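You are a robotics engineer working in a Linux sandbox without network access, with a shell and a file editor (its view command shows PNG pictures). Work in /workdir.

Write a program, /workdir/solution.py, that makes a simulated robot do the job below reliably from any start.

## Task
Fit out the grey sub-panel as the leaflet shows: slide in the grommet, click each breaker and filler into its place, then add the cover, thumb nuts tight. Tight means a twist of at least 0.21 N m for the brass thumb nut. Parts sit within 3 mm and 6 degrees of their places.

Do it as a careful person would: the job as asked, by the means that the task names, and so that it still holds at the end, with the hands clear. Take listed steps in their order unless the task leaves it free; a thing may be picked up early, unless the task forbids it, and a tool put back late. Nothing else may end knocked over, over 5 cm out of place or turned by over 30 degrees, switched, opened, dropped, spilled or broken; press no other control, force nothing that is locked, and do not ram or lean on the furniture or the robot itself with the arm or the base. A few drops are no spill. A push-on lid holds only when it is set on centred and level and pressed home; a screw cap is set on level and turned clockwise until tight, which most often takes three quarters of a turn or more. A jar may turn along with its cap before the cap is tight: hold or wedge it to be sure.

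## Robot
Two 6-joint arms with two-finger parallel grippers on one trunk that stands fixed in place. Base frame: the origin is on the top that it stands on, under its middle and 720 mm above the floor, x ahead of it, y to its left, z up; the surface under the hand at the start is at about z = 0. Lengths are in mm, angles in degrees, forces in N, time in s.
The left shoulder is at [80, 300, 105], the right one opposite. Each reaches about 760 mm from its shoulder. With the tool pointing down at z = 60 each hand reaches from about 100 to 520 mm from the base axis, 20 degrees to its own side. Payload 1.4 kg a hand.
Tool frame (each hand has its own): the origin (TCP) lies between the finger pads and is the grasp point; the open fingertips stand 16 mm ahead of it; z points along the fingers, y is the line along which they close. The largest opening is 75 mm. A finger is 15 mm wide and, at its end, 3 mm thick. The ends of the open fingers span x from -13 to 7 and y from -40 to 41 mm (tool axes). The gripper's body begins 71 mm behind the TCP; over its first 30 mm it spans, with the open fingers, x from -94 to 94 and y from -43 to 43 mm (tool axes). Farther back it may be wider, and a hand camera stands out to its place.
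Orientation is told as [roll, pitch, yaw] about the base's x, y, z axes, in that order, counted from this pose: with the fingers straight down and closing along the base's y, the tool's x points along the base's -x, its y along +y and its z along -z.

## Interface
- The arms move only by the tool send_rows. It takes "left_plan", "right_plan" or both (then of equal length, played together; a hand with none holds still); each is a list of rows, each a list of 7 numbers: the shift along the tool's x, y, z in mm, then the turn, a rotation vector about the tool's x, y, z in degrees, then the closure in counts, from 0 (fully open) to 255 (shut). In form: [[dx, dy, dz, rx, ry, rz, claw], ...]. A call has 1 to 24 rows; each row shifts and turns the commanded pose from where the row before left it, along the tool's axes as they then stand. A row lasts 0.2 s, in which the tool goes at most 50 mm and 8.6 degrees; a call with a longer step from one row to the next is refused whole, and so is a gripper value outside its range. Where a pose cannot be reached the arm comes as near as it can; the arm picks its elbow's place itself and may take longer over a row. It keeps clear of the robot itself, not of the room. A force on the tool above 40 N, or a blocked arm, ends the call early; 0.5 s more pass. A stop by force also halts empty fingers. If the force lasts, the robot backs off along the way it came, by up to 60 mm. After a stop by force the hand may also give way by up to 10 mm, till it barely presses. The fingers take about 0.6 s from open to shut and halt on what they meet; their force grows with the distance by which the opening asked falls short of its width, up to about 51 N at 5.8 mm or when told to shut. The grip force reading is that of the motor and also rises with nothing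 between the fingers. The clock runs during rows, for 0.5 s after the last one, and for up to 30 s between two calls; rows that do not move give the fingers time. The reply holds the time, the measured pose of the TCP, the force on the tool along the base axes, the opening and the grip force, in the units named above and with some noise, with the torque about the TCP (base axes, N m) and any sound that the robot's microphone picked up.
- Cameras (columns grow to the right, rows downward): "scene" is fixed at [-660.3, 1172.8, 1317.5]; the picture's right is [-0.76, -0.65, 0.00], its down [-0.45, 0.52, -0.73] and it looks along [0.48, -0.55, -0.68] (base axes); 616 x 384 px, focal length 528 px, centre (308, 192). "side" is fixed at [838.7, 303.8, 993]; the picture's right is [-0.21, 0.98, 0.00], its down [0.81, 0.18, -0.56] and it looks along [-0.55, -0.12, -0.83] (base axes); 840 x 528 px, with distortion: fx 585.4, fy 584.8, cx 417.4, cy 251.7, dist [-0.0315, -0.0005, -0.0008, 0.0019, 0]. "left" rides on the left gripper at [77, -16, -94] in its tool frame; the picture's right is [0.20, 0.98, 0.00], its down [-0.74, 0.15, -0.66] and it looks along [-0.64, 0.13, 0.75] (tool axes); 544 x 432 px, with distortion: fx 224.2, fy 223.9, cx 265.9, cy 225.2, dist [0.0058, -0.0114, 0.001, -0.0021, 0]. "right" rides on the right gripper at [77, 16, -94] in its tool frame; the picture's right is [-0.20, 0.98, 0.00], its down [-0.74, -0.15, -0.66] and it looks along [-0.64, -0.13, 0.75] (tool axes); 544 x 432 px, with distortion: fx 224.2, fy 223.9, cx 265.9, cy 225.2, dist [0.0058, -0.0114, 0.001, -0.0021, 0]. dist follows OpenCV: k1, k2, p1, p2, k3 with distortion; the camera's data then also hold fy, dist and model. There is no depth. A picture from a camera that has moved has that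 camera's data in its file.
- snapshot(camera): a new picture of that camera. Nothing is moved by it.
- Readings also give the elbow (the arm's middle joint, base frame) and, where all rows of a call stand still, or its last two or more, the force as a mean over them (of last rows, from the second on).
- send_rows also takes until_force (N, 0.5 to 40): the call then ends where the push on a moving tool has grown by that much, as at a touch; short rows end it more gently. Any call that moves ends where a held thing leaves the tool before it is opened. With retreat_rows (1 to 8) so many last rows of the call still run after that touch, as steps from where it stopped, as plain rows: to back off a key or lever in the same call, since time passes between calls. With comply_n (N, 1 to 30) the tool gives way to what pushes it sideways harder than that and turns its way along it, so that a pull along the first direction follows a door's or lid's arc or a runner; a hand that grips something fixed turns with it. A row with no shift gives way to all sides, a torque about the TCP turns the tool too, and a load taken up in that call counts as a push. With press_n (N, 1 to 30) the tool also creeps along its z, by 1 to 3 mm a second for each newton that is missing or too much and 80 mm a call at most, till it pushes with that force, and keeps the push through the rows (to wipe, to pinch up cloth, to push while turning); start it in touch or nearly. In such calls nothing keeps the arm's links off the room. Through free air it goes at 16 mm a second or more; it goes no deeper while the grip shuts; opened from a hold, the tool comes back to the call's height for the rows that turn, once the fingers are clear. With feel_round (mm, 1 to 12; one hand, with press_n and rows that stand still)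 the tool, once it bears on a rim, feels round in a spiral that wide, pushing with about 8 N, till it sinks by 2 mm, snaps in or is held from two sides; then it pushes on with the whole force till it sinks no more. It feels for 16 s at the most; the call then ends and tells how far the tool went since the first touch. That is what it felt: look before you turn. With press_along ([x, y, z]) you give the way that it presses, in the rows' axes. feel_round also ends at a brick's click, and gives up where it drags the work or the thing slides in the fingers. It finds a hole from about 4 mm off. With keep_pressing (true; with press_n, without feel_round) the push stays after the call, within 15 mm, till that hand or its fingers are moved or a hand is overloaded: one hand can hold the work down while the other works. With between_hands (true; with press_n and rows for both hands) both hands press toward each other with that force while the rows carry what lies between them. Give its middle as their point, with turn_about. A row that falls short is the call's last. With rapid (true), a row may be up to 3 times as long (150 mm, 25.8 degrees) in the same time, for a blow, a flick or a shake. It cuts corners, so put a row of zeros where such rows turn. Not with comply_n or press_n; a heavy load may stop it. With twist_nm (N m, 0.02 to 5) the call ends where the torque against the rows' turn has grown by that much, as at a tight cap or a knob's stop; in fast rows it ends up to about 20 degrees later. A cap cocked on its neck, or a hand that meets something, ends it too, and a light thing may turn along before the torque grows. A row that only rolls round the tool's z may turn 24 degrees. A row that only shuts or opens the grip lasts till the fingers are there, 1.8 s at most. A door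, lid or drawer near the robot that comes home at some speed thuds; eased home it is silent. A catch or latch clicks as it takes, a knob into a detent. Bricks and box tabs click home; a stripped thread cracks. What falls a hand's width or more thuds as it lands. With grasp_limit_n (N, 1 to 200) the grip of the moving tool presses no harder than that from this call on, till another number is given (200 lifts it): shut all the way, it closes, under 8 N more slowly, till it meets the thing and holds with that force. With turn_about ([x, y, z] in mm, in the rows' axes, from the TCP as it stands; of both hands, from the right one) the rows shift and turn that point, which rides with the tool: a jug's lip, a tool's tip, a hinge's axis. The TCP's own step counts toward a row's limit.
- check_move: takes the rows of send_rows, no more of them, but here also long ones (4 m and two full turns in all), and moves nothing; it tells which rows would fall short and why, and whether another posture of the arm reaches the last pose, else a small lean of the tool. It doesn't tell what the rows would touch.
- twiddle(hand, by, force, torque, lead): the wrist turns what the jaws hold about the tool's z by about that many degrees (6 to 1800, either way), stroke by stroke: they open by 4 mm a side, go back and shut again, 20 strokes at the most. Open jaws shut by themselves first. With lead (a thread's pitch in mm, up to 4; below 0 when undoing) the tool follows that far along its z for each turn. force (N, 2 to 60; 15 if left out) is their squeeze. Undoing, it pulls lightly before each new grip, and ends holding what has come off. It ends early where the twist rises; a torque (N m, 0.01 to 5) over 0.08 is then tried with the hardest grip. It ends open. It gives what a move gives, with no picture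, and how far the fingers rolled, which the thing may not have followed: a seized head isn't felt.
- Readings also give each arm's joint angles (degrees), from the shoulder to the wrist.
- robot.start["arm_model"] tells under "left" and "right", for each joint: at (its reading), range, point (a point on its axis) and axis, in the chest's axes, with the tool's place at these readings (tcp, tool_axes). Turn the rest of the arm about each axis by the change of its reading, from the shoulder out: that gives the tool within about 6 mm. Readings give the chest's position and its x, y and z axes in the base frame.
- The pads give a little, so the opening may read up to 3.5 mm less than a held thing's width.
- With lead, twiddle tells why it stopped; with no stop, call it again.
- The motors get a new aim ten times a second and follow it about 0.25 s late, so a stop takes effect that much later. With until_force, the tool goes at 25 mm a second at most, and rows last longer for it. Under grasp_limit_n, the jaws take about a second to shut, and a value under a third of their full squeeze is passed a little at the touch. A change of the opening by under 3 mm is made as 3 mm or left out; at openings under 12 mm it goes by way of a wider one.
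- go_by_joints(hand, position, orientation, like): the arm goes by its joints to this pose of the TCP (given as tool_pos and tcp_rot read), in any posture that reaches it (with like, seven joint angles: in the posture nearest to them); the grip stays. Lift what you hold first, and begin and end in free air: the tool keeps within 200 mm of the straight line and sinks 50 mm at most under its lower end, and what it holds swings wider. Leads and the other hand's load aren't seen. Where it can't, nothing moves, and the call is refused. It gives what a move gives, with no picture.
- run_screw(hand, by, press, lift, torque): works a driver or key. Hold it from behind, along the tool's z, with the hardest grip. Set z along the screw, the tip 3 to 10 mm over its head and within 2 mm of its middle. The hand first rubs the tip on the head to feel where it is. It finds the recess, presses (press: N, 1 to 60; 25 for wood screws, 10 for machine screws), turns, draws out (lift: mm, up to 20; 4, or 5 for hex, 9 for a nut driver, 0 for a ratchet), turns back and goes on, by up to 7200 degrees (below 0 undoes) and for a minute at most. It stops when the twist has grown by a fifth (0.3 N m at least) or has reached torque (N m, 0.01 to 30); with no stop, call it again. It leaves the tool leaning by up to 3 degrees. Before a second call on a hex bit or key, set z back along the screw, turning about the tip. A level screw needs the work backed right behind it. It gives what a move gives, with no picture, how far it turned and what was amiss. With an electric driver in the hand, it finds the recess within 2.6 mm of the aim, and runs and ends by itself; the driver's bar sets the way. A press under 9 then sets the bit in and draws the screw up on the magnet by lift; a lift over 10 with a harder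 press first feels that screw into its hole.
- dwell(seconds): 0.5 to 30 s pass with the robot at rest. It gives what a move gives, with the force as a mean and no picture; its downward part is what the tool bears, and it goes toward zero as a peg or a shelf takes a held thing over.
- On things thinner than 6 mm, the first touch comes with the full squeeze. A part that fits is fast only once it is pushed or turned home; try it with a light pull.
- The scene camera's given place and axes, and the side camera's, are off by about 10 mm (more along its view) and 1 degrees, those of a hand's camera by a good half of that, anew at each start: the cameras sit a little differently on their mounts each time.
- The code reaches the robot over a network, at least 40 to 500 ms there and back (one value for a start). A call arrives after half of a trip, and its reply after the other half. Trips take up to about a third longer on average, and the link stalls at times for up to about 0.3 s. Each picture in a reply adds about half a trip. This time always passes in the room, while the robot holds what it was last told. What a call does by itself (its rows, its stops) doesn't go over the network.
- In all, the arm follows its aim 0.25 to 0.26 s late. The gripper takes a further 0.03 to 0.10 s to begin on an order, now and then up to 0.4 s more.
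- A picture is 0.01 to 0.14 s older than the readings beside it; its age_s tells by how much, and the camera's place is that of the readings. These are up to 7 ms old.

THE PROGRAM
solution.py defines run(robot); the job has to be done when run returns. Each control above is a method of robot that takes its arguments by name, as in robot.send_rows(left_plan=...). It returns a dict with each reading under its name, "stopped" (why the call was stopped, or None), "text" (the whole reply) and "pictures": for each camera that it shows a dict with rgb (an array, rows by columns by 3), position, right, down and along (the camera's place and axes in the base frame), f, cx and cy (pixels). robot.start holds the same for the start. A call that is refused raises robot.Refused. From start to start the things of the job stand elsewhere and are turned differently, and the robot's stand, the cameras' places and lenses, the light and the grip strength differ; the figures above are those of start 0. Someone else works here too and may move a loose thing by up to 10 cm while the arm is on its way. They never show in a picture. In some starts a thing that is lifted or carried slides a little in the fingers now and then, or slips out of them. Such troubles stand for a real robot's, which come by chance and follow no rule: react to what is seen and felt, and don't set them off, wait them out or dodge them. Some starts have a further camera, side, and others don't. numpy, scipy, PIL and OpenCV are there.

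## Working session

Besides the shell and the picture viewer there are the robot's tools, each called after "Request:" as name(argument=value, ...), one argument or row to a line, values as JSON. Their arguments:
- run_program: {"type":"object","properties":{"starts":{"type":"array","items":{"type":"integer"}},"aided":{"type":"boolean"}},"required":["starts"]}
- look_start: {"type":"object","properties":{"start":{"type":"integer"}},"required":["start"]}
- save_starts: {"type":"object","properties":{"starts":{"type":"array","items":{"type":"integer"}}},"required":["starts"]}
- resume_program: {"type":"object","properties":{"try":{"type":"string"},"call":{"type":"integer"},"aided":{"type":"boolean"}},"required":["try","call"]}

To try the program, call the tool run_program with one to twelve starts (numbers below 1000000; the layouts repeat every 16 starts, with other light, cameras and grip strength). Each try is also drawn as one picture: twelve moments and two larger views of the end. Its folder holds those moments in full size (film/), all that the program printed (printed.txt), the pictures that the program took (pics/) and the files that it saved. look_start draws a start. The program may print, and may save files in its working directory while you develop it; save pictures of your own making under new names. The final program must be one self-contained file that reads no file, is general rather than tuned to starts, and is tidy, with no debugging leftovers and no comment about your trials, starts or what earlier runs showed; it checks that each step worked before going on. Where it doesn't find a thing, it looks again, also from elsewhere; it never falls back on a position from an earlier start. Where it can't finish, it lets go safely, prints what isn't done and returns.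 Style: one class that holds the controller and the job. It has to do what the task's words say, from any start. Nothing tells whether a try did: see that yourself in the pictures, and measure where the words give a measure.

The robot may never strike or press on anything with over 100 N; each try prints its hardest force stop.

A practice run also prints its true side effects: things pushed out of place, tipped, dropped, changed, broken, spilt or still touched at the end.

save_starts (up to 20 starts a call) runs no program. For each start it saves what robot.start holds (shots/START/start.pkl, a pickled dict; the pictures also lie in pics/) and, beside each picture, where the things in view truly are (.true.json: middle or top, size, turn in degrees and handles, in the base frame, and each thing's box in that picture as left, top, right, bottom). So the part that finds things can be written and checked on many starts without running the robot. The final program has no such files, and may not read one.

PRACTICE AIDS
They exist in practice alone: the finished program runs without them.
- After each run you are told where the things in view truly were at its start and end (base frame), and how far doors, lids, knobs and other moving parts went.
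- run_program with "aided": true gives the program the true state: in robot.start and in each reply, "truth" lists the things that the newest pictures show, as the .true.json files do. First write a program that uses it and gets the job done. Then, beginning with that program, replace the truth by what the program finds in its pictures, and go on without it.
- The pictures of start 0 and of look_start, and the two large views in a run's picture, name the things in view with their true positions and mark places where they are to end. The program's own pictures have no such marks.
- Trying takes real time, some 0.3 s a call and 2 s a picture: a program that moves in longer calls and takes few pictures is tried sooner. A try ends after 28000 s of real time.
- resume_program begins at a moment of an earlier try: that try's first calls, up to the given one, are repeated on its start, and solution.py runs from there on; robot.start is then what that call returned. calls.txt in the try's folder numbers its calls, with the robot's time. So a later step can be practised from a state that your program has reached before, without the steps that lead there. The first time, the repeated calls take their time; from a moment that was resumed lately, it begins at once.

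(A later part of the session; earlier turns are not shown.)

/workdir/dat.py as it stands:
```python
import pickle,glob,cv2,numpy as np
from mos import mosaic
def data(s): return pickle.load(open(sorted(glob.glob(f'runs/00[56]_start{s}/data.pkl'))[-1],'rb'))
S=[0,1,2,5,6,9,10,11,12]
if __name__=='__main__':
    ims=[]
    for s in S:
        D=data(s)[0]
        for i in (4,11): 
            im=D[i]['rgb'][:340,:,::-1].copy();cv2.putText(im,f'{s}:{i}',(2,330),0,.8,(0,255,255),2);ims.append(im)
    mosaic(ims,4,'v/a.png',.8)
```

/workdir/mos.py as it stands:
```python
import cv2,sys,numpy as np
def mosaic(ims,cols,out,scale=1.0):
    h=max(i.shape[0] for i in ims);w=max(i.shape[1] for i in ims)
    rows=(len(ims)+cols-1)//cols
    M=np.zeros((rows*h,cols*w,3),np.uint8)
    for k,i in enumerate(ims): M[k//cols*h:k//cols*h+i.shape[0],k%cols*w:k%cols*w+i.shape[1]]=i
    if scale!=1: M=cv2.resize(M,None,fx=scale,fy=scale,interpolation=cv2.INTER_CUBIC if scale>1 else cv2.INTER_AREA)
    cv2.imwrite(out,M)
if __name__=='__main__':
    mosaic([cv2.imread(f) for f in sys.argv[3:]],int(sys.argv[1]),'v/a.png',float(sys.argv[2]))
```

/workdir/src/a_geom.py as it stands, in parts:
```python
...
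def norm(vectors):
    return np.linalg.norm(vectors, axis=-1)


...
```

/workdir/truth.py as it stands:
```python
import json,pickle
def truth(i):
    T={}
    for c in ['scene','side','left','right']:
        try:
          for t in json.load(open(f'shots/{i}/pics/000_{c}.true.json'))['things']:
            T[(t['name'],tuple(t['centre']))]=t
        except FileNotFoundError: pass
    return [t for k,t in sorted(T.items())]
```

```bash
cd /workdir; cat src/b_shapes.py; cat x4.py; cat build.py
```

```text
# The hands, told for the right one; the left one is its mirror image in y.
OPEN_WIDTH = 75.0
FINGER_OUTLINES = {
    -1: ((5.9, -23.1, -70.9), (5.6, -23.4, -47.7), (5.6, -8.1, -10.8), (5.5, -5.5, 4.3), (5.7, -3.1, 16.3),
         (5.8, 0.3, 14.5), (-7.2, -0.4, 15.3), (-53.5, -2.3, -38.8)),
    1: ((-63.4, 2.6, -47.6), (-9.3, -1.0, 10.6), (4.8, -0.6, 16.5), (6.0, 1.9, 15.9), (5.7, 4.7, 1.3),
        (6.2, 6.6, -11.5), (5.8, 24.4, -53.5), (6.6, 23.7, -61.5), (-17.5, 16.7, -66.0)),
}


def claw_for(width):
    return int(round(np.clip(255 * (1 - width / OPEN_WIDTH), 0, 255)))


def camera_pose(picture):
    pose = shift(*picture["position"])
    pose[:3, :3] = Rotation.from_matrix(np.transpose([picture[axis] for axis in ("right", "down", "along")])).as_matrix()
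    return pose


def arm_spheres(side):
    """Rows of link, x, y, z, radius and finger (-1, 1, or 0 for none) that cover an arm with its hand shut."""
    rows = [(1, 0, 0, z, 48, 0) for z in (165, 215, 264)]
    rows += [(2, x, 0, 60, 48, 0) for x in (50, 115, 180, 245)] + [(3, x, 0, -74, 51, 0) for x in (0, 64)]
    rows += [(6, -44, 0, -125, 42, 0)]
    rows += [(6, x, y, -84, 13, 0) for x in (-83, -57, -31, -5) for y in (-32, -11, 11, 32)]
    rows += [(6, x, y - 16 * side, z, 14, 0) for x, z in ((88, -91), (96, -104), (70, -110)) for y in (-11, 11)]
    rows += [(6, 30, -8 * side, -115, 16, 0)] + [(6, -88, y, -61, 12.3, 0) for y in (-46, -23, 0, 23, 46)]
    for z in (14.5, 9, 3, -4, -11, -22, -35, -48, -62):
        radius = np.interp(z, (-48, -11, 4, 16), (11.5, 4, 2.7, 1.5))
        edge = np.interp(z, (-48, 16), (-62, -6))
        for sign in (-1, 1):
            rows += [(6, x, sign * radius, z, radius, sign) for x in np.linspace(edge + radius, 6 - radius, 3)]
            rows += [(6, x, 0, z, 0, sign) for x in (edge, 6) if z > -40]
    return np.array(rows)


# Colours come in clouds: brightness against the table's (as a logarithm), redness, greenness, and their spreads.
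CLOUDS = {
    "wood": [(0.2, 0.17, 0.01, 0.11, 0.05, 0.014), (0.05, 0.28, 0.01, 0.14, 0.06, 0.014), (-0.15, 0.35, 0.01, 0.18, 0.06, 0.015),
             (-0.5, 0.32, 0.01, 0.3, 0.055, 0.017)],
    "dark": [(-0.42, -0.03, -0.01, 0.3, 0.05, 0.014), (-0.15, 0.03, 0.005, 0.2, 0.05, 0.015), (-1.45, 0.13, -0.01, 0.35, 0.11, 0.02)],
    "sheen": [(0.22, 0.03, 0.005, 0.14, 0.035, 0.012)],
    "shade": [(-0.25, 0.06, 0.003, 0.22, 0.03, 0.01)],
    "light": [(0.46, -0.06, 0, 0.17, 0.06, 0.014)],
    "glare": [(0.55, 0.07, 0.015, 0.15, 0.04, 0.014)],
    "yellow": [(0.42, 0.2, 0.04, 0.15, 0.07, 0.018), (0.25, 0.43, 0.1, 0.24, 0.1, 0.03), (-0.3, 0.85, 0.19, 0.5, 0.13, 0.06)],
    "red": [(0.08, 0.4, -0.2, 0.25, 0.13, 0.05), (-0.5, 1.0, -0.46, 0.45, 0.25, 0.13)],
    "green": [(0.1, -0.15, 0.28, 0.25, 0.07, 0.1), (-0.6, -0.2, 0.58, 0.5, 0.16, 0.18)],
    "blue": [(0.2, -0.48, -0.06, 0.23, 0.13, 0.02), (-0.5, -0.75, -0.09, 0.45, 0.22, 0.03)],
}

# The things are made of boxes. Each material has its clouds and its usual colour on a top and on a side.
MATERIALS = {
    "wood": ("wood", (0.52, 0.40, 0.28)),
    "steel": ("light glare sheen shade dark", (0.56, 0.57, 0.58), (0.38, 0.41, 0.43)),
    "floor": ("light glare sheen shade dark", (0.36, 0.39, 0.41)),
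    "base": ("dark shade sheen", (0.20, 0.20, 0.21), (0.08, 0.08, 0.08)),
    "copper": ("wood dark shade glare yellow red", (0.90, 0.60, 0.42), (0.22, 0.12, 0.08)),
    "stud": ("light glare sheen shade dark", (0.75, 0.75, 0.75), (0.50, 0.52, 0.53)),
    "body": ("dark shade sheen", (0.17, 0.17, 0.18)),
    "blue": ("blue", (0.20, 0.36, 0.70)),
    "yellow": ("yellow glare", (0.77, 0.57, 0.14)),
    "red": ("red", (0.68, 0.13, 0.12)),
    "green": ("green", (0.18, 0.48, 0.23)),
    "white": ("light glare sheen shade", (0.74, 0.73, 0.70)),
    "plate": ("light glare sheen shade", (0.60, 0.61, 0.62)),
    "paper": ("light glare sheen shade dark yellow red green blue", (0.74, 0.73, 0.70)),
    "rubber": ("dark shade sheen", (0.12, 0.12, 0.13)),
    "brass": ("yellow glare light", (0.62, 0.43, 0.10)),
    "other": (" ".join(CLOUDS), (0, 0, 0)),
}
NUMBER = {name: number for number, name in enumerate(MATERIALS)}


def shape(boxes):
    """Boxes (material, x range, y range, z range[, pose]) as arrays, with points along their edges."""
    boxes = [(*box, np.eye(4))[:5] for box in boxes]
    spans = np.array([box[1:4] for box in boxes], float)
    frames = np.array([box[4] for box in boxes]) @ shift(*spans.mean(-1).T)
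    half = np.ptp(spans, axis=-1) / 2
    corners = carry(frames, half[:, None] * list(itertools.product((-1, 1), repeat=3))).reshape(-1, 3)
    middle = (corners.min(0) + corners.max(0)) / 2
    radius = norm(corners - middle).max()
    edges = [np.zeros((0, 6))]
    for box, frame, size in zip(boxes, frames, half):
        for axis in np.flatnonzero(size > 1.9) if box[0] != "other" else ():
            count = max(1, int(2 * size[axis] / np.clip(radius / 25, 2.5, 8)))
            spots = np.roll(np.transpose(grid((2 * np.arange(count) + 1) / count - 1, (-1, 1), (-1, 1))), axis, 1)
            edges.append(np.c_[carry(frame, spots * size), np.tile(frame[:3, axis], (len(spots), 1))])
    edges = np.vstack(edges)
    spans = zip(corners.min(0), corners.max(0))
    lattice = np.transpose(grid(*(np.linspace(low, high, min(int((high - low) / 22) + 2, 12)) for low, high in spans)))
    return Record(boxes=boxes, frames=frames, half=half, material=np.array([NUMBER[box[0]] for box in boxes]), edges=edges,
                  corners=corners, middle=middle, radius=radius, footprint=lattice,
                  landmarks=corners[:8][np.argsort(corners[:8, Z])[:4]],
                  hull=np.r_[corners[::len(corners) // 50 + 1], edges[::len(edges) // 60 + 1, :3]])


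def placed(pose, boxes):
    return [(*box[:4], pose @ box[4]) for box in boxes]


def about(half, centre=0.0):
    return centre - half, centre + half


def disc(material, radius, height, sides):
    chord = about(radius * np.tan(np.pi / sides))
    return [(material, about(radius), chord, height, turn(Z, 360 * i / sides)) for i in range(sides // 2)]


WALL_BESIDE_PANEL = 690.0
SIGHT = 350.0
BACK_OFF = 45.0
LIFT = 35.0
PITCH = 25.4
ROW_X = 45.0
SEAT_Z = 14.0
RIM_Z = 55.6
STUD_Y = 103.0
STUD_TOP = 76.6
THREAD_PITCH = 1.0
THREAD_TURN = 2160.0
TIGHT = 0.36
NOTCH = (-106.5, 0.0, 25.6)


def panel_boxes():
    """The panel's x points away from its notch."""
    boxes = [("floor", about(105), about(122), (0, 3)), ("steel", (105, 108), about(125), (0, RIM_Z)),
             ("steel", (-108, -105), about(18), (0, NOTCH[Z])), ("base", about(81.6), about(81.6), (3, SEAT_Z)),
             ("copper", about(8), about(78), (SEAT_Z, 15.8))]
    for s in (-1, 1):
        boxes += [("steel", about(105), about(1.5, s * 123.5), (0, RIM_Z)),
                  ("steel", (-108, -105), (s * 18, s * 125), (0, RIM_Z)),
                  ("steel", about(11.7), (s * 125, s * 146.8), (0, 2.5)),
                  ("stud", about(5.1), about(5.1, s * STUD_Y), (3, 54.7)),
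                  ("stud", about(2.3), about(2.3, s * STUD_Y), (54.7, STUD_TOP))]
        boxes += [("base", about(1.8, s * x), about(78), (SEAT_Z, 20.2)) for x in (13.2, 76.8)]
        boxes += [("base", about(81.6), (s * 78, s * 81.6), (SEAT_Z, 20.2))]
        boxes += [("copper", about(12, s * ROW_X), about(1.22, (i - 2.5) * PITCH), (SEAT_Z, 21.5)) for i in range(6)]
    return boxes


def breaker_boxes(colour, poles):
    """A breaker stands on its z = 0, with its length along x."""
    half = poles * PITCH / 2 - 0.4
    boxes = [("body", about(29), about(half), (0, 40)), (colour, about(18), about(half), (40, 54))]
    return boxes + ([("rubber", about(3.25), about(half - 6.2), (54, 61))] if colour != "white" else [])


def cover_boxes():
    """The cover's axes are the panel's when it is on."""
    sheet = (0, 2.5)
    boxes = [("plate", about(25), about(78), sheet), ("rubber", about(6.25), about(30), (sheet[1], 26))]
    for s in (-1, 1):
        boxes += [("plate", (s * 65, s * 108), about(125), sheet), ("plate", about(65), (s * 78, s * 125), sheet)]
    return boxes


POLES = {"green": 2, "red": 2, "blue": 1, "yellow": 1, "white": 1}
SHAPES = {
    **{colour: shape(breaker_boxes(colour, poles)) for colour, poles in POLES.items()},
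    "panel": shape(panel_boxes()),
    "cover": shape(cover_boxes()),
    "grommet": shape([("rubber", about(2.2), about(17.8), (3.5, 33.5))]
                     + [("rubber", (s * 2.2, s * 7), about(21.4), (0, 33.5)) for s in (-1, 1)]),
    "nut": shape(disc("brass", 13.4, (6.5, 18), 16) + disc("brass", 6.5, (0, 6.5), 6)),
    "leaflet": shape([("paper", (0, 3), about(210), (0, 301), shift(z=3) @ turn(Y, 30))]),
}


# The ways in which each kind can rest, and whether they are usual.
UPRIGHT, ON_SIDE, ON_END, UPSIDE_DOWN = np.eye(4), turn(X, 90), turn(Y, 90), turn(X, 180)
TUMBLES = {**{colour: [(UPRIGHT, 1), (ON_SIDE, 1), (ON_END, 0)] for colour in POLES},
           "white": [(UPRIGHT, 1), (ON_SIDE, 1), (ON_END, 0), (UPSIDE_DOWN, 0)], "grommet": [(UPRIGHT, 1)],
           "nut": [(UPRIGHT, 1), (ON_SIDE, 0), (UPSIDE_DOWN, 0)], "cover": [(UPRIGHT, 1)], "leaflet": [(UPRIGHT, 1)]}

# Left leaning like this, a thing rights itself; so the hand need not lean as far to turn it over.
LEANS = {"nut": [turn(X, 15), turn(X, 105)]}


def resting(kind, tumble):
    """The pose in which a thing, so tumbled, rests on the table over the origin."""
    corners = carry(tumble, SHAPES[kind].corners)
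    low, high = corners.min(0), corners.max(0)
    return shift(*-(low + high)[:2] / 2, -low[Z]) @ tumble


def is_flat(pose):
    return np.abs(pose[Z, :3]).max() > 0.9999


def flattened(pose):
    """The pose, turned to lie flat on a face if it is within 20 degrees of that."""
    up = np.round(0.53 * pose[Z, :3])
    return nudge(pose, (0, 0, 0, *np.degrees(Rotation.align_vectors((0, 0, 1), pose[:3, :3] @ up)[0].as_rotvec()))) if up.any() else pose


def settled(form, pose):
    """The pose, flattened about the thing's middle and let down onto the table."""
    flat = flattened(pose @ shift(*form.middle)) @ shift(*-form.middle)
    return shift(z=-carry(flat, form.corners)[:, Z].min()) @ flat


def askew(kind, poses):
    """For each pose: 0 in a usual way of resting, 1 in an unusual one, else 2."""
    misfits = [(np.minimum(norm(poses[:, Z, :3] - tumble[Z, :3]), norm(poses[:, Z, :3] * (-1, -1, 1) - tumble[Z, :3])), usual)
               for tumble, usual in TUMBLES[kind]]
    return np.min([np.where(misfit < 0.01, 1 - usual, 2) for misfit, usual in misfits], 0)


def grasps(frame, width, yaws, tilts, fitting_tilt=-1, aside=0, depth=6):
    """Grasps from above whose fingertips reach so deep past the frame's origin; at yaw 0 they close along its y."""
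    return [Record(tool=frame @ turn(Z, yaw) @ DOWN @ shift(aside) @ turn(Y, tilt) @ shift(z=depth - 16), width=width,
                   opening=min(width + 22, OPEN_WIDTH), tilt=abs(tilt), fits=abs(tilt) <= fitting_tilt, cost=aside / 4)
            for yaw in yaws for tilt in sorted({*tilts, *np.negative(tilts)})]


def breaker_grasps(colour, poles):
    height = SHAPES[colour].corners[:, Z].max()
    return (grasps(shift(z=26), 58, (90, 270), (0, 8, 16, 30, 60, 75, 90, 105, 120, 135), 16)
            + grasps(shift(z=30), 58, (90, 270), (37, 42, 45, 48, 53))
            + grasps(shift(z=31), 58, (90, 270), (0, 8, 16), 16, aside=12.3 * poles - 8.3)
            + grasps(shift(z=26), poles * PITCH - 0.8, (0, 180), (0, 20, 45, 70, 90, 110))
            + grasps(shift(z=height / 2) @ turn(X, 90), height, (0, 180), (0, 20, 40, 140, 160, 180)))


GRASPS = {
    **{colour: breaker_grasps(colour, poles) for colour, poles in POLES.items()},
    "grommet": grasps(shift(z=21), 14, (90, 270), (0, 10, 20, 32, 44), 10)
    + grasps(shift(z=24), 14, (90, 270), (20, 35), 35) + grasps(shift(z=19), 43, (0, 180), (0, 20, 45))
    + grasps(shift(z=24), 43, (0, 180), (41, 43, 45), depth=0) + grasps(shift(z=17), 43, (0, 180), (60, 75, 90, 105, 120), depth=1),
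    "cover": grasps(shift(z=14.5), 12.5, (90, 270), (0, 10, 20, 30, 40), 40),
    "nut": grasps(shift(z=11), 28, range(0, 360, 30), (0,), 0) + grasps(shift(z=13), 28, range(0, 360, 30), (20, 35, 45))
    + grasps(shift(z=13), 28, (90, 270), (50, 55, 70, 90, 110)) + grasps(shift(z=8), 28, (90, 270), (140, 145, 160, 180), depth=3),
}


def spare_grasps(thing, random):
    """Random grasps from above by any two opposite faces, for a thing that lies in a tight spot or askew."""
    form, holds = thing.shape, []
    solid = np.concatenate([carry(frame, np.transpose(grid(*(np.linspace(-size, size, int(size / 1.5) + 2) for size in half))))
                            for frame, half in zip(form.frames, form.half)])
    origins = random.choice(solid[norm(solid - form.middle) < 45], 9000)
    closings = random.choice(np.array([np.eye(4), turn(Z, 90), turn(X, 90)]), len(origins))
    tools = random.choice(form.frames, len(origins)) @ closings @ turn(Y, random.uniform(0, 360, len(origins)))
    tools[:, :3, 3] = origins
    tools = tools @ turn(Z, random.choice((0, 180), len(origins))) @ shift(z=-10)
    for tool in tools[(thing.pose @ tools)[:, Z, Z] < -0.65][:1000]:
        points = carry(inverse(tool), solid)
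        x, y, z = points.T
        between = (z < 15) & (x < 5) & (x > np.interp(z, (-48, 16), (-62, -6)))
        low, high = y[between].min(initial=0), y[between].max(initial=0)
        pads = [points[between & (z > -8) & (np.abs(y - face) < 0.5), ::2] for face in (low, high)]
        if 6 < high - low < 66 and min(map(len, pads)) > 5 and z[(np.abs(x) < 94) & (np.abs(y) < 62)].min() > -45:
            patch = (np.minimum(pads[0].max(0), pads[1].max(0)) - np.maximum(pads[0].min(0), pads[1].min(0))).min()
            margin = min(random.choice((9, 14, 22)), OPEN_WIDTH - high + low)
            holds += [Record(tool=tool @ shift(y=(low + high) / 2), width=high - low, opening=high - low + margin, tilt=0,
                             fits=False, cost=30 / max(patch, 1) + 20 / margin)] * int(patch > 4)
    return holds


def row_of_places(x, colours):
    """The places of a row, from the panel's left; each is entered a little aside from the one before."""
    ends = np.cumsum([POLES[colour] for colour in colours])
    return [Record(kind=colour, pose=shift(x, (3 - end + POLES[colour] / 2) * PITCH, SEAT_Z),
                   lift=72, level=11, entered=5.2, home=2, aside=-5 * (end > POLES[colour])) for colour, end in zip(colours, ends)]


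# What the leaflet shows, in its order. A part comes in from the height lift, is aimed at the height level
# is in below the height entered, and home below the height home.
PLACES = [Record(kind="grommet", pose=shift(*NOTCH) @ shift(z=-3.5), lift=50, level=37, entered=24, home=6, aside=0),
          *row_of_places(ROW_X, ("green", "yellow", "blue", "yellow", "white")),
          *row_of_places(-ROW_X, ("blue", "white", "yellow", "blue", "red")),
          Record(kind="cover", pose=shift(z=RIM_Z), lift=45, level=25, entered=5, home=3, aside=0),
          *(Record(kind="nut", pose=shift(0, y, RIM_Z + 2.5), lift=40, level=22, entered=11, home=11, aside=0)
            for y in (STUD_Y, -STUD_Y))]
INVENTORY = [place.kind for place in PLACES] + ["leaflet"]


def middle_of(thing):
    return carry(thing.pose, thing.shape.middle[None])[0]


def gaps(points, frames, half):
    """The distance from each point to the nearest of the boxes; below zero inside one."""
    back, parts = inverse(frames).transpose(1, 0, 2)[:3], []
    for part in np.array_split(points, 1 + len(points) * len(half) // BATCH):
        beyond = np.abs(back[..., :3] @ part.T + back[..., 3:]) - half.T[..., None]
        parts.append((np.sqrt((beyond.clip(0) ** 2).sum(0)) + beyond.max(0).clip(None, 0)).min(0))
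    return np.concatenate(parts)


def centred(grip, nominal):
    """A thing's pose in the tool's frame once the fingers have shut on it: they centre and square it."""
    _, _, _, _, tilt, _ = twist_between(nominal, grip)
    pivot = carry(grip @ inverse(nominal), np.zeros((1, 3)))[0]
    return shift(pivot[X], 0, pivot[Z]) @ turn(Y, tilt) @ nominal


def room_around(points, radii, things):
    """How far each of the spheres is from the nearest of the things, up to 40 mm."""
    room, radii = np.full(points.shape[:-1], 40.0), np.broadcast_to(radii, points.shape[:-1])
    low, high = points - (radii + 40)[..., None], points + (radii + 40)[..., None]
    for thing in things:
        corners = carry(thing.pose, thing.shape.corners)
        near = np.ones(room.shape, bool)
        for axis in (Z, Y, X):
            near &= (low[..., axis] < corners[:, axis].max()) & (high[..., axis] > corners[:, axis].min())
        if near.any():
            distances = gaps(points[near], thing.pose @ thing.shape.frames, thing.shape.half) - radii[near]
            room[near] = np.minimum(room[near], distances)
    return room


def cheapest_chain(costs, is_goal, step_cost=6):
    """The cheapest way from pose 0 to a goal in up to five moves, as (grasp, pose) pairs, with its cost.

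    costs[pose, grasp] is paid at both ends of a move."""
    values, choices = np.where(is_goal, 0, np.inf), []
    for _ in range(5):
        arrivals = costs + values[:, None]
        departures = costs + arrivals.min(0) + step_cost
        choices.append((departures.argmin(1), arrivals.argmin(0)))
        values = np.where(is_goal, 0, departures.min(1))
    steps, pose = [], 0
    for grasp_at, pose_by in reversed(choices):
        if not is_goal[pose]:
            steps.append((grasp_at[pose], pose_by[grasp_at[pose]]))
            pose = steps[-1][1]
    return values[0], steps


def gather(things):
    """The boxes of several things, in the base frame."""
    return Record(frames=np.concatenate([thing.pose @ thing.shape.frames for thing in things]),
                  half=np.concatenate([thing.shape.half for thing in things]),
                  material=np.concatenate([thing.shape.material for thing in things]))


def cast(eyes, rays, boxes):
    """For each ray, from one eye or its own: how far along it the first box lies, its material and how level the face is."""
    if len(rays) * len(boxes.half) > 2 * BATCH:
        parts = np.array_split(np.arange(len(rays)), len(rays) * len(boxes.half) // BATCH + 1)
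        results = [cast(eyes[part] if eyes.ndim > 1 else eyes, rays[part], boxes) for part in parts]
        return [np.concatenate(result) for result in zip(*results)]
    back = inverse(boxes.frames).transpose(1, 0, 2)[:3].astype(np.float32)
    start = back[..., :3] @ np.float32(eyes).reshape(-1, 3).T + back[..., 3:]
    slope = 1 / (back[..., :3] @ np.float32(rays).T + 1e-12)
    middle, spread = -start * slope, np.float32(boxes.half.T[..., None]) * np.abs(slope)
    entries = middle - spread
    entry = entries.max(0)
    entry[(entry > (middle + spread).min(0)) | (entry < 0)] = np.inf
    box, ray = entry.argmin(0), np.arange(len(rays))
    hit = np.isfinite(entry[box, ray])
    level = np.where(hit, boxes.frames[box, Z, entries[:, box, ray].argmax(0)] ** 2, 1)
    return entry[box, ray], np.where(hit, boxes.material[box], NUMBER["wood"]), level
def run(robot):
    J=begin(robot,STATE,CALL)
    try:
        if not STATE: J.work()
        else:
            if any(a.load for a in J.arms) or TIDY: J.tidy_hand(J.working)
            for place in PLACES[J.done:]: J.persist(lambda:J.fill(place),20)
            J.park_both()
    except Exception: J.flush();log(traceback.format_exc());print('FAILED',end=' ')
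    print('done',J.done,'calls',J.robot.n,'cpu %.0f'%time.process_time(),'MB',__import__('resource').getrusage(0).ru_maxrss//1000)
TIDY=False
import sys,glob,pickle,zlib,base64
src=''.join(open(f).read() for f in sorted(glob.glob('src/[a-z]_*.py')))
if len(sys.argv)==1: open('solution.py','w').write(src);sys.exit()
st='STATE=None;CALL=0\n'
if len(sys.argv)>2:
    st='STATE=%r;CALL=%s\n'%(base64.b64encode(zlib.compress(open(f'runs/{sys.argv[2]}/ck/{sys.argv[3]}.pkl','rb').read())).decode(),sys.argv[3])
open('solution.py','w').write(src+open('devbase.py').read()+st+open(sys.argv[1]).read())
```

```bash
cd /workdir; cat devbase.py; cat rp.py; cat t115.py; ls runs | tail -30
```

```text
# ---- development only
import pickle,time,os,base64,zlib,traceback
np.set_printoptions(precision=2,suppress=True,linewidth=200)
LOG=open('log.txt','w')
for d in('ck','lk','ov'): os.makedirs(d,exist_ok=True)
def log(*a): print(*a,file=LOG,flush=True)
class Spy:
    def __init__(s,r,n=0): s.r=r;s.n=n;s.start=r.start;s.last=None;s.truth=None;s.Refused=r.Refused;s.t=0
    def __getattr__(s,name):
        f=getattr(s.r,name)
        def g(**k):
            s.n+=1;rep=f(**k);s.last=rep;s.t=rep.get('time_s',s.t)
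            if name=='check_move': log('  #%d check'%s.n,rep['text'][:150])
            elif name!='snapshot':
                h='left' if 'left_plan' in k or k.get('hand')=='left' else 'right';o={a:b for a,b in k.items() if 'plan' not in a and a!='press_along'}
                extra=[l for l in rep['text'].split('\n') if not l.startswith(('left_','right_','time_s','chest','truth','stops so','left joints','right joints'))]
                log('  #%d %s %s %s t%.0f F%s M%s w%.1f'%(s.n,h[0],len(k.get(h+'_plan',[])),o or '',rep['time_s'],rep[h+'_contact_force'],rep[h+'_moment'],rep[h+'_grip_width']),' '.join(extra)[:300])
            return rep
        return g
import warnings;warnings.filterwarnings('ignore','Gimbal')
def pose6(T): return np.r_[T[:3,3],Rotation.from_matrix(T[:3,:3]).as_euler('xyz',degrees=True)].round()
MAXERR=[12]
SKIP=('robot','view','troubles')
class Dev(PanelFitter):
    view=None
    def blob(s): return pickle.dumps({k:v for k,v in s.__dict__.items() if k not in SKIP})
    def checkpoint(s,name):
        open('ck/%d.pkl'%s.robot.n,'wb').write(s.blob());log('CK',s.robot.n,name,'t%.0f cpu %.0f'%(s.robot.t,time.process_time()))
    def fit(s,view,thing,*a,**k):
        f=super().fit(view,thing,*a,**k)
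        if f and hasattr(thing,'number'): view.dots[thing.number]=(edge_pixels(view,f.edges,f.pose)[1],f.agrees)
        view.last=f;return f
    def track(s,view,thing):
        p=thing.pose;view.last=None;r=super().track(view,thing);f=view.last
        if r is not None and f: view.notes.append('%s%d:%.2f/%.1f%s'%(thing.kind[:3],thing.number,f.share,norm((f.pose-p)[:3,3]),'' if r else '!'))
        return r
    def flush(s):
        view,s.view=s.view,None
        if not view: return
        im=cv2.resize((255*np.clip(view.rgb[:340,:,::-1],0,1)**.8).astype(np.uint8),None,fx=1.5,fy=1.5,interpolation=cv2.INTER_CUBIC)
        for u,ok in view.dots.values():
            for p,w in zip(u,ok): cv2.circle(im,tuple((((p+.5)*1.5-.5)*16).astype(int).tolist()),12,(0,255,0) if w else (0,0,255),-1,cv2.LINE_AA,4)
        cv2.putText(im,str(view.n),(2,im.shape[0]-6),0,.8,(0,255,255),2);cv2.imwrite('ov/%d.jpg'%view.n,im)
        log('  #%d look %s'%(view.n,view.arm.name[0]),' '.join(view.notes))
    def send(s,*a,**k): s.flush();return super().send(*a,**k)
    def glance(s,arm):
        s.flush();pre=s.blob();v=s.view=super().glance(arm);v.n=s.robot.n;v.last=None;v.truth=s.robot.last.get('truth');v.dots={};v.notes=[]
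        open('lk/%d.pkl'%v.n,'wb').write(zlib.compress(pickle.dumps((pre,arm.name,v.lens,s.robot.last.get('truth'))),1));return v
    def measure_load(s,view):
        g=view.arm.load.grip;t=view.arm.load;f=PanelFitter.fit(s,view,t,t.pose,t.pose,np.eye(6)*1e-4,3);r=super().measure_load(view);w=twist_between(g,t.grip)
        view.notes.append('LOAD %s %.2f>%.2f %s'%(r,f.share if f else 0,view.last.share if view.last else 0,w[[0,2,4]].round(1)));return r
    def take(s,m):
        s.flush();log('TAKE %s%d %s tilt %d w %d at %s -> %s last %s cost %.0f'%(m.thing.kind,m.thing.number,m.arm.name,m.hold.tilt,m.hold.width,pose6(m.thing.pose),pose6(m.pose),m.last,m.cost));return super().take(m)
    def shove(s,m):
        s.flush();log('SHOVE %s%d %s at %s -> %s room %.1f'%(m.thing.kind,m.thing.number,m.arm.name,pose6(m.thing.pose),pose6(m.pose),m.room));return super().shove(m)
    def glide(s,arm,tool,*a,**k):
        r=super().glide(arm,tool,*a,**k);log('     miss',twist_between(tool,s.tool(arm)).round(1));return r
    def advance(s,place):
        s.flush();s.checkpoint('advance %d %s missing %s'%(s.done,place.kind,s.missing()))
        try: return super().advance(place)
        except Exception as e:
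            s.flush();log('ERR',e,'' if type(e) is RuntimeError else traceback.format_exc());print(s.robot.n,end=' ');s.robot.errors=s.robot.__dict__.get('errors',0)+1
            if s.robot.errors>MAXERR[0]: raise KeyError('too many')
            raise
    def tidy_hand(s,arm):
        s.flush();s.checkpoint('tidy')
        try: return super().tidy_hand(arm)
        except Exception as e: s.flush();log('ERR',e,'' if type(e) is RuntimeError else traceback.format_exc());print(s.robot.n,'tidy:',end=' ');raise
    def screw_down(s,arm,place):
        r=super().screw_down(arm,place);log('SCREWED',r);return r
    def check_place(s,arm,thing,pose):
        try: return super().check_place(arm,thing,pose)
        finally:
            f=s.view.last;s.view.notes.append('PLACED %s %s'%(thing.kind,f and ('%.2f'%f.share,twist_between(pose,f.pose).round(1))))
    def seek_stray(s,kind,last,views):
        near=last[:3,3];n0=s.entered;s.flush();tr=[(t['centre'],t['tilt']) for v in views[::-1] for t in (v.truth or []) if kind in t['name'] and norm(np.array(t['centre'][:2])-near[:2])<300]
        log('STRAY?',kind,near.round(),[v.n for v in views],'truth',sorted({(tuple(c),t) for c,t in tr})[:4]);super().seek_stray(kind,last,views);log('  entered',[(t.number,t.stray) for t in s.things if t.kind==kind and t.number>n0])
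_stray_pose=stray_pose
def stray_pose(clues,kind,*a):
    r=_stray_pose(clues,kind,*a);log('  STRAY=',carry(r.pose,SHAPES[kind].middle[None])[0].round(),'tilt %.0f'%np.degrees(np.arccos(r.pose[2,2])),'colour %.1f edges %.1f showing %.1f gap %.1f'%(r.colour,r.edges,r.showing,r.gap),pose6(r.pose));return r
def begin(robot,state=None,n=0):
    if state is None: return Dev(Spy(robot))
    J=Dev.__new__(Dev);J.__dict__.update(pickle.loads(zlib.decompress(base64.b64decode(state))));J.robot=Spy(robot,n);J.troubles=(RuntimeError,ValueError,robot.Refused);J.read(robot.start)
    for t in J.things+[a.load for a in J.arms if a.load]: t.__dict__.setdefault('held',False)
    for t in J.things+[a.load for a in J.arms if a.load]:
        if len(t.votes)!=len(CLOUD_ROWS): t.votes=1.*(CLOUD_NAMES==t.kind)+(t.kind=='white')*(CLOUD_NAMES=='light')
    return J
def _wrap(name):
    f=getattr(PanelFitter,name)
    def g(s,arm,*a,**k):
        r=f(s,arm,*a,**k)
        if arm.load and arm.load.kind==PLACES[s.done].kind:
            w=twist_between(s.goal(PLACES[s.done],arm.load),arm.load.pose)
            if abs(w[:2]).max()<20: log('     == '+name,w.round(1))
        return r
    setattr(Dev,name,g)
for _n in('settle','press'): _wrap(_n)
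from t113 import *
def files(run): return [(int(os.path.basename(f).split('_')[0]),os.path.basename(f)[:-4].split('_')[1],f) for f in sorted(glob.glob(f'runs/{run}/pics/*.png'),key=lambda f:int(os.path.basename(f).split('_')[0]))][4:]
def fresh(s):
    st=pickle.load(open(f'shots/{s}/start.pkl','rb'));return PanelFitter(Record(start=st,Refused=KeyError))
def at(J,name,f,width=75):
    d=pic(f);r=reading(J,name,d);r[name+'_grip_width']=width;J.read(r);J.robot.snapshot=lambda camera:{'pictures':{name:d}};return J.arms[name=='left']
def surveyed(run,count=24):
    p=f'/tmp/{run}.pkl';J=fresh(run.split('start')[1])
    if os.path.exists(p): J.__dict__.update(pickle.load(open(p,'rb')));return J
    for n,name,f in files(run)[:count]: J.look(at(J,name,f))
    pickle.dump({k:v for k,v in J.__dict__.items() if k not in('robot','troubles')},open(p,'wb'));return J
from rp import *
from mos import mosaic
run='049_start3021';J=surveyed(run);F={n:(name,f) for n,name,f in files(run)};J.things=[J.panel]+[t for t in J.things if t.kind=='leaflet']
for p in PLACES[:-1]: J.panel.shape=shape(J.panel.shape.boxes+placed(p.pose,SHAPES[p.kind].boxes))
J.done=13;ims=[]
for n,w in((1004,27),(1033,27),(1111,38),(1113,38)):
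    arm=at(J,*F[n],w);v=J.glance(arm)
    if n<1100: print(n,J.track(v,J.panel));continue
    for tracked in(0,1):
        if tracked: print('panel',J.track(v,J.panel))
        pose=J.goals(PLACES[-1])[0];t=Record(kind='nut',shape=SHAPES['nut'],pose=pose)
        fit=J.fit(v,t,pose,pose,np.diag(np.square([3,3,4,3,3,3])));print(n,fit and (round(fit.share,2),len(fit.edges),twist_between(pose,fit.pose)),J.colours_of(v,t,pose)[0],fit and J.colours_of(v,t,fit.pose)[0])
    ims.append(crop(v,pixels_of(v,middle_of(t)[None])[0],str(n),3,150,[dots(v,fit)] if fit else []))
run='049_start3023';J=surveyed(run,26);F={n:(name,f) for n,name,f in files(run)};J.done=1
J.things=[t for t in J.things if t.kind not in('green','grommet')]
for n in(197,199,202,204,206,208,210,215,219,226,229,236,240,243,249):
    arm=at(J,*F[n]);g=[t for t in J.things if t.kind=='green']
    if n in(215,226,236,249) and g:
        v=J.glance(arm);J.track(v,J.panel);t=g[0];fit=J.fit(v,t,t.pose,t.pose,J.spread_of(v,t));free=J.fit(v,t,t.pose,t.pose,np.diag(np.square([3,3,3,5,5,3])))
        print('   close',n,'flat %.2f sup %.2f surprise %.0f col %.2f'%(fit.share,fit.support,fit.surprise,J.colours_of(v,t,fit.pose)[0]),'free %.2f'%free.share,twist_between(t.pose,free.pose))
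        ims.append(crop(v,pixels_of(v,middle_of(t)[None])[0],str(n),2,150,[dots(v,fit)]))
    J.look(arm);print(n,[(t.kind,t.number,middle_of(t).round().tolist(),t.pose[Z,:3].round(1).tolist(),t.sightings,t.misses) for t in J.things if t.kind in('green','red')])
mosaic(ims,6,'v/a.png')
045_start1036
045_start1039
046_start2057
046_start2059
046_start2061
046_start2062
046_start2064
046_start2066
046_start2069
046_start2071
046_start2073
046_start2075
046_start2077
046_start2078
047_start2077
048_start2059
048_start2066
048_start2077
049_start3005
049_start3008
049_start3009
049_start3011
049_start3012
049_start3014
049_start3016
049_start3018
049_start3020
049_start3021
049_start3022
049_start3023
```

```bash
cd /workdir; grep -h -o "PLACED .*" runs/0[34]*/log.txt > /tmp/pl.txt; wc -l /tmp/pl.txt; python3 - <<'E'
import re,numpy as np,collections
np.set_printoptions(precision=2,suppress=True,linewidth=200)
D=collections.defaultdict(list)
for l in open('/tmp/pl.txt'):
    k=l.split()[1];n=[float(x) for x in re.findall(r'-?\d+\.\d*',l)]
    if len(n)>=7: D[k].append(n[:7])
for k,v in D.items():
    v=np.array(v);d=np.linalg.norm(v[:,1:4],axis=1);a=np.linalg.norm(v[:,4:],axis=1)
    print(k,len(v),'share',np.percentile(v[:,0],[0,2,10,50]),'z',np.percentile(v[:,3],[0,5,50,95,100]),'d',np.percentile(d,[50,90,98,100]),'a',np.percentile(a,[50,90,98,100]))
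E
python3 t115.py 2>&1 | head -40
```

```text
482 /tmp/pl.txt
cover 41 share [0.76 0.77 0.81 0.89] z [0.1 0.4 0.8 1.  1.1] d [1.44 2.23 2.51 2.56] a [0.22 0.35 0.51 0.51]
nut 73 share [0.51 0.52 0.61 0.77] z [-2.5  -0.58  0.8   2.28  2.8 ] d [1.35 2.37 3.11 3.43] a [1.57 2.35 2.71 3.16]
grommet 36 share [0.43 0.44 0.51 0.77] z [-1.5  -1.1   0.05  0.8   1.6 ] d [1.02 1.62 1.93 2.14] a [0.71 1.26 1.45 1.48]
green 35 share [0.65 0.69 0.74 0.81] z [-1.3 -1.2 -0.1  0.7  0.8] d [0.79 1.6  2.27 2.29] a [1.17 1.78 2.34 2.47]
yellow 100 share [0.63 0.69 0.79 0.88] z [-2.1 -1.   0.1  1.   1.5] d [1.   1.72 2.28 2.41] a [1.21 2.12 2.94 3.43]
blue 99 share [0.7  0.71 0.76 0.85] z [-2.3  -1.31 -0.2   0.9   1.2 ] d [1.1  1.58 2.12 3.26] a [1.17 2.13 2.62 3.14]
white 65 share [0.61 0.65 0.79 0.92] z [-1.1  -0.98 -0.1   1.06  1.4 ] d [1.03 1.63 2.06 2.61] a [0.97 1.38 1.8  2.1 ]
red 33 share [0.73 0.75 0.8  0.85] z [-1.1  -0.9  -0.2   0.84  1.  ] d [0.92 1.52 1.8  1.96] a [1.02 2.1  2.42 2.7 ]
1004 True
1033 True
1111 (np.float64(0.66), 76, array([ 1.55, -0.17,  3.11,  0.28, -0.74,  0.4 ])) 0.9470670923933077 0.9312923230337813
panel True
1111 (np.float64(0.64), 78, array([ 2.42,  0.09,  3.11,  0.24, -0.46,  0.13])) 0.9506004000004251 0.9372308173546888
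1113 (np.float64(0.78), 76, array([ 2.58,  0.18,  4.62, -0.62, -0.23,  0.  ])) 0.9506444625267592 0.9015370908841773
panel True
1113 (np.float64(0.83), 86, array([ 3.45,  0.59,  5.29,  0.26, -0.41, -0.98])) 0.9322189687200895 0.8959856855245018
197 [('green', 99, [285.0, -42.0, 29.0], [-1.0, 0.0, 0.0], 1, 0)]
199 [('green', 104, [285.0, -42.0, 29.0], [-1.0, 0.0, 0.0], 1, 0)]
202 [('red', 109, [336.0, -86.0, 25.0], [0.0, 1.0, 0.0], 1, 0), ('green', 104, [285.0, -42.0, 29.0], [-1.0, 0.0, 0.0], 1, 1)]
204 [('red', 109, [336.0, -86.0, 25.0], [0.0, 1.0, 0.0], 2, 0), ('green', 116, [283.0, -48.0, 25.0], [0.0, 1.0, 0.0], 1, 0)]
206 [('red', 109, [336.0, -86.0, 25.0], [0.0, 1.0, 0.0], 2, 0), ('green', 116, [282.0, -48.0, 25.0], [0.0, 1.0, 0.0], 1, 0)]
208 [('red', 109, [336.0, -86.0, 25.0], [0.0, 1.0, 0.0], 2, 0), ('green', 117, [284.0, -42.0, 29.0], [-1.0, 0.0, 0.0], 1, 0)]
210 [('red', 109, [337.0, -86.0, 25.0], [0.0, 1.0, 0.0], 3, 0), ('green', 117, [284.0, -41.0, 29.0], [-1.0, 0.0, 0.0], 2, 0)]
   close 215 flat 0.35 sup 0.28 surprise 0 col 0.91 free 0.59 [ 1.94 -0.33  3.2  -0.48 -3.86  0.36]
215 [('red', 109, [336.0, -86.0, 25.0], [0.0, 1.0, 0.0], 4, 0), ('green', 117, [284.0, -41.0, 29.0], [-1.0, 0.0, 0.0], 2, 1)]
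219 [('red', 109, [336.0, -86.0, 25.0], [0.0, 1.0, 0.0], 5, 0), ('green', 117, [285.0, -41.0, 29.0], [-1.0, 0.0, 0.0], 3, 0)]
   close 226 flat 0.36 sup 0.30 surprise 3 col 0.78 free 0.69 [ 2.36  0.17  2.63  0.16 -4.52  1.79]
226 [('red', 109, [336.0, -86.0, 25.0], [0.0, 1.0, 0.0], 6, 0), ('green', 121, [287.0, -41.0, 29.0], [-1.0, 0.0, 0.0], 1, 0)]
229 [('red', 109, [336.0, -86.0, 25.0], [0.0, 1.0, 0.0], 7, 0), ('green', 121, [286.0, -41.0, 29.0], [-1.0, 0.0, 0.0], 2, 0)]
   close 236 flat 0.36 sup 0.23 surprise 2 col 0.94 free 0.55 [-0.5  -0.94  2.71  0.87 -3.81 -1.13]
236 [('red', 109, [336.0, -87.0, 25.0], [0.0, 1.0, 0.0], 8, 0), ('green', 121, [286.0, -41.0, 29.0], [-1.0, 0.0, 0.0], 2, 1)]
240 [('red', 109, [336.0, -87.0, 25.0], [0.0, 1.0, 0.0], 9, 0), ('green', 121, [286.0, -41.0, 29.0], [-1.0, 0.0, 0.0], 2, 2)]
243 [('red', 109, [336.0, -87.0, 25.0], [0.0, 1.0, 0.0], 10, 0), ('green', 121, [284.0, -42.0, 29.0], [-1.0, 0.0, 0.0], 3, 0)]
   close 249 flat 0.34 sup 0.26 surprise 2 col 0.79 free 0.64 [ 2.23 -0.17  2.62  0.33 -4.54  0.55]
249 [('red', 109, [336.0, -87.0, 25.0], [0.0, 1.0, 0.0], 11, 0), ('green', 129, [287.0, -42.0, 29.0], [-1.0, 0.0, 0.0], 1, 0)]
```

```bash
cd /workdir; cat t113.py | head -30; cat dev.py; ls runs/049_start3021/pics | sed -n '130,330p' | tr '\n' ' ' | cut -c1-3000
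```

```text
from dev import *
import json,os
from multiprocessing import Pool
def reading(J,name,d):
    out={}
    for a in J.arms:
        q=solve_joints(a.side,camera_pose(d)@inverse(a.given_mount)) if a.name==name else np.array([100.*a.side,-20,20,0,0,0])
        T=chain(a.side,q)[6];out.update({a.name+'_tool_pos':T[:3,3],a.name+'_tcp_rot':Rotation.from_matrix((T@inverse(DOWN))[:3,:3]).as_euler('xyz',degrees=True),a.name+'_grip_width':75,a.name+'_contact_force':[0,0,0],a.name+'_moment':[0,0,0]})
    return out
def pic(f):
    d=json.load(open(f[:-3]+'json'));d['rgb']=cv2.imread(f)[:,:,::-1].copy();return d
def replay(seed,run='046_start2077',cal='047_start2077',ck=61,last=88,hook=None):
    K=state(cal,ck);st=reading(K,'left',pic(f'runs/{run}/pics/000_left.png'));st.update({k:v for k,v in reading(K,'right',pic(f'runs/{run}/pics/000_right.png')).items() if 'right' in k})
    st['pictures']={n:pic(f'runs/{run}/pics/000_{n}.png') for n in('left','right')}
    J=PanelFitter(Record(start=st,Refused=KeyError));J.random=np.random.default_rng(seed);out=[]
    cs=J.count_sighting
    def count(view,thing,fit,cap):
        cs(view,thing,fit,cap)
        if thing.kind=='grommet':
            out.append('%d:%s s%d sh%.2f sup%.2f hold%.1f col%.2f n%d'%(J.n,middle_of(thing).round()[:2],thing.sightings,fit.share,fit.support,fit.hold,J.colours_of(view,thing,fit.pose)[0],len(fit.edges)))
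            if hook: hook(J,view,thing,fit)
    J.count_sighting=count
    for f in sorted(glob.glob(f'runs/{run}/pics/*.png')):
        n,name=os.path.basename(f)[:-4].split('_');J.n=n=int(n)
        if name not in('left','right') or n<1 or n>last: continue
        d=pic(f);J.read(reading(J,name,d));J.robot.snapshot=lambda camera:{'pictures':{name:d}}
        J.look(J.arms[name=='left'])
    return out
if __name__=='__main__':
    for s,o in enumerate(Pool(os.cpu_count()).map(replay,range(10))): print(s,o)
import glob,pickle,time,sys
from dat import *
exec(''.join(open(f).read() for f in sorted(glob.glob('src/[a-y]_*.py'))))
np.set_printoptions(precision=2,suppress=True,linewidth=200)
def fake(D):
    st=dict(D[0]['read']);st['pictures']={'left':D[0],'right':D[1]};return Record(start=st)
def drawfit(view,fits,s=1.0,text='',rows=350):
    im=cv2.resize((255*np.clip(view.rgb[:,:,::-1],0,1)**.8).astype(np.uint8),None,fx=s,fy=s,interpolation=cv2.INTER_CUBIC)
    for u,ok in fits:
        for p,w in zip(u,ok): cv2.circle(im,tuple((((p+.5)*s-.5)*16).astype(int).tolist()),12,(0,255,0) if w else (0,0,255),-1,cv2.LINE_AA,4)
    im=im[:int(rows*s)].copy();cv2.putText(im,text,(2,im.shape[0]-6),0,.6,(0,255,255),2);return im
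def dots(view,fit): return edge_pixels(view,fit.edges,fit.pose)[1],fit.agrees
from truth import truth
KIND={'blue':'blue','yellow':'yellow','red':'red','green':'green','white':'white','black':'grommet','grey':'cover','brass':'nut','leaflet':'leaflet'}
def true_things(s):
    out=[]
    for t in truth(s%16):
        k=KIND.get(t['name'].split()[0])
        if not k: continue
        x,y,z=t['centre'];a=t['yaw']
        if k in POLES and t['tilt']>45: T=shift(x,y,POLES[k]*PITCH/2-.4)@turn(Z,a+180*(k=='white'))@turn(Y,90)@turn(Z,90)@shift(z=-SHAPES[k].middle[2])
        elif k=='leaflet': T=shift(x,y)@turn(Z,a+90)@shift(-96.5)
        else: T=shift(x,y)@turn(Z,a+90*(k in('cover','grommet')))
        out.append((k,T))
    return out
def calibrate(s,verbose=False):
    D=data(s)[0];J=PanelFitter(fake(D));out=[];ab=J.absorb
    def absorb(view,thing,fit,floor):
        if thing and thing.kind=='panel':
            w=twist_between(thing.pose,fit.pose);out.append('%s%.1f/%.1f'%(view.arm.name[0],norm(w[:3]),norm(w[3:])))
        ab(view,thing,fit,floor)
    J.absorb=absorb
    for i,d in enumerate(D):
        J.read(d['read']);arm=J.arms[d['hand']=='left'];v=J.view_of(arm,d)
        ok=arm.panel_looks>=2 and J.track(v,J.panel) or J.seek_panel(v)
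        arm.panel_looks+=ok
    J.absorb=ab
    if verbose: print(s,' '.join(out));print('  ',J.panel.pose[:2,3],J.arms[0].errors[:6],J.arms[1].errors[:6],np.sqrt(np.diag(J.covariance))[:6])
    return J,D
import zlib
def looks(run): return sorted(int(f.split('/')[-1][:-4]) for f in glob.glob(f'runs/{run}/lk/*.pkl'))
def state(run,n,kind='ck'):
    J=PanelFitter.__new__(PanelFitter);J.__dict__.update(pickle.load(open(f'runs/{run}/ck/{n}.pkl','rb')));return refresh(J)
def refresh(J):
    if not hasattr(J,"robot"): J.robot=Record()
    J.robot.check_move=lambda **k:{"text":""}
    for t in J.things+[a.load for a in J.arms if a.load]: t.__dict__.setdefault('held',False)
    J.losses=[l for l in J.losses if not isinstance(l,tuple)]
    for t in J.things+[a.load for a in J.arms if a.load]:
        if len(t.votes)!=len(CLOUD_ROWS): t.votes=1.*(CLOUD_NAMES==t.kind)+(t.kind=='white')*(CLOUD_NAMES=='light')
    for a in J.arms: a.spheres=arm_spheres(a.side)
    return J
def prelook(run,n):
    pre,name,pic,tr=pickle.loads(zlib.decompress(open(f'runs/{run}/lk/{n}.pkl','rb').read()));J=PanelFitter.__new__(PanelFitter);J.__dict__.update(pickle.loads(pre))
    J.robot=Record(snapshot=lambda camera:{'pictures':{name:pic}});J.truth=tr;return refresh(J),J.arms[name=='left'],pic
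def crop(v,c,text='',z=3,h=100,fits=()):
    im=drawfit(v,fits,z,rows=432);im=cv2.copyMakeBorder(im,h,h,h,h,0);c=(np.array(c)*z).astype(int).clip(0,(544*z,432*z))+h;im=im[c[1]-h:c[1]+h,c[0]-h:c[0]+h].copy()
    for i,t in enumerate(text.split('\n')): cv2.putText(im,t,(2,12+13*i),0,.42,(0,255,255))
    return im
1159_left.png 1161_left.json 1161_left.png 1163_left.json 1163_left.png 1165_left.json 1165_left.png 1167_left.json 1167_left.png 1169_left.json 1169_left.png 1171_left.json 1171_left.png 1173_left.json 1173_left.png 1175_left.json 1175_left.png 1177_left.json 1177_left.png 1179_left.json 1179_left.png 1182_left.json 1182_left.png 1185_left.json 1185_left.png 1198_left.json 1198_left.png 1200_left.json 1200_left.png 1202_left.json 1202_left.png 1204_left.json 1204_left.png 1206_left.json 1206_left.png 1208_left.json 1208_left.png 1210_left.json 1210_left.png 1212_left.json 1212_left.png 1214_left.json 1214_left.png 1216_left.json 1216_left.png 1218_left.json 1218_left.png 121_left.json 121_left.png 1220_left.json 1220_left.png 1222_left.json 1222_left.png 1226_left.json 1226_left.png 1229_left.json 1229_left.png 1241_left.json 1241_left.png 1243_left.json 1243_left.png 1253_left.json 1253_left.png 1255_left.json 1255_left.png 1257_left.json 1257_left.png 1259_left.json 1259_left.png 1261_left.json 1261_left.png 1263_left.json 1263_left.png 1265_left.json 1265_left.png 1267_left.json 1267_left.png 1269_left.json 1269_left.png 1271_left.json 1271_left.png 1274_left.json 1274_left.png 1276_left.json 1276_left.png 1278_left.json 1278_left.png 1281_left.json 1281_left.png 1284_left.json 1284_left.png 128_right.json 128_right.png 1296_left.json 1296_left.png 1298_left.json 1298_left.png 1300_left.json 1300_left.png 1302_left.json 1302_left.png 1304_left.json 1304_left.png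 1306_left.json 1306_left.png 1308_left.json 1308_left.png 1310_left.json 1310_left.png 1312_left.json 1312_left.png 1314_left.json 1314_left.png 1316_left.json 1316_left.png 1318_left.json 1318_left.png 131_right.json 131_right.png 1320_left.json 1320_left.png 1323_left.json 1323_left.png 1326_left.json 1326_left.png 1339_left.json 1339_left.png 1341_left.json 1341_left.png 1343_left.json 1343_left.png 1345_left.json 1345_left.png 1348_left.json 1348_left.png 1350_left.json 1350_left.png 1352_left.json 1352_left.png 1354_left.json 1354_left.png 1356_left.json 1356_left.png 1358_left.json 1358_left.png 1360_left.json 1360_left.png 1363_left.json 1363_left.png 1365_left.json 1365_left.png 1368_left.json 1368_left.png 1371_left.json 1371_left.png 137_right.json 137_right.png 1381_left.json 1381_left.png 1383_left.json 1383_left.png 1385_left.json 1385_left.png 1387_left.json 1387_left.png 1389_left.json 1389_left.png 1391_left.json 1391_left.png 1393_left.json 1393_left.png 1395_left.json 1395_left.png 1397_left.json 1397_left.png 1400_left.json 1400_left.png 1402_left.json 1402_left.png 1404_left.json 1404_left.png 1406_left.json 1406_left.png 1410_left.json 1410_left.png 1413_left.json 1413_left.png 1420_left.json 1420_left.png 1422_left.json 1422_left.png 1424_left.json 1424_left.png 1426_left.json 1426_left.png 1428_left.json 1428_left.png 1430_left.json 1430_left.png 1432_left.json 1432_left.png 
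```

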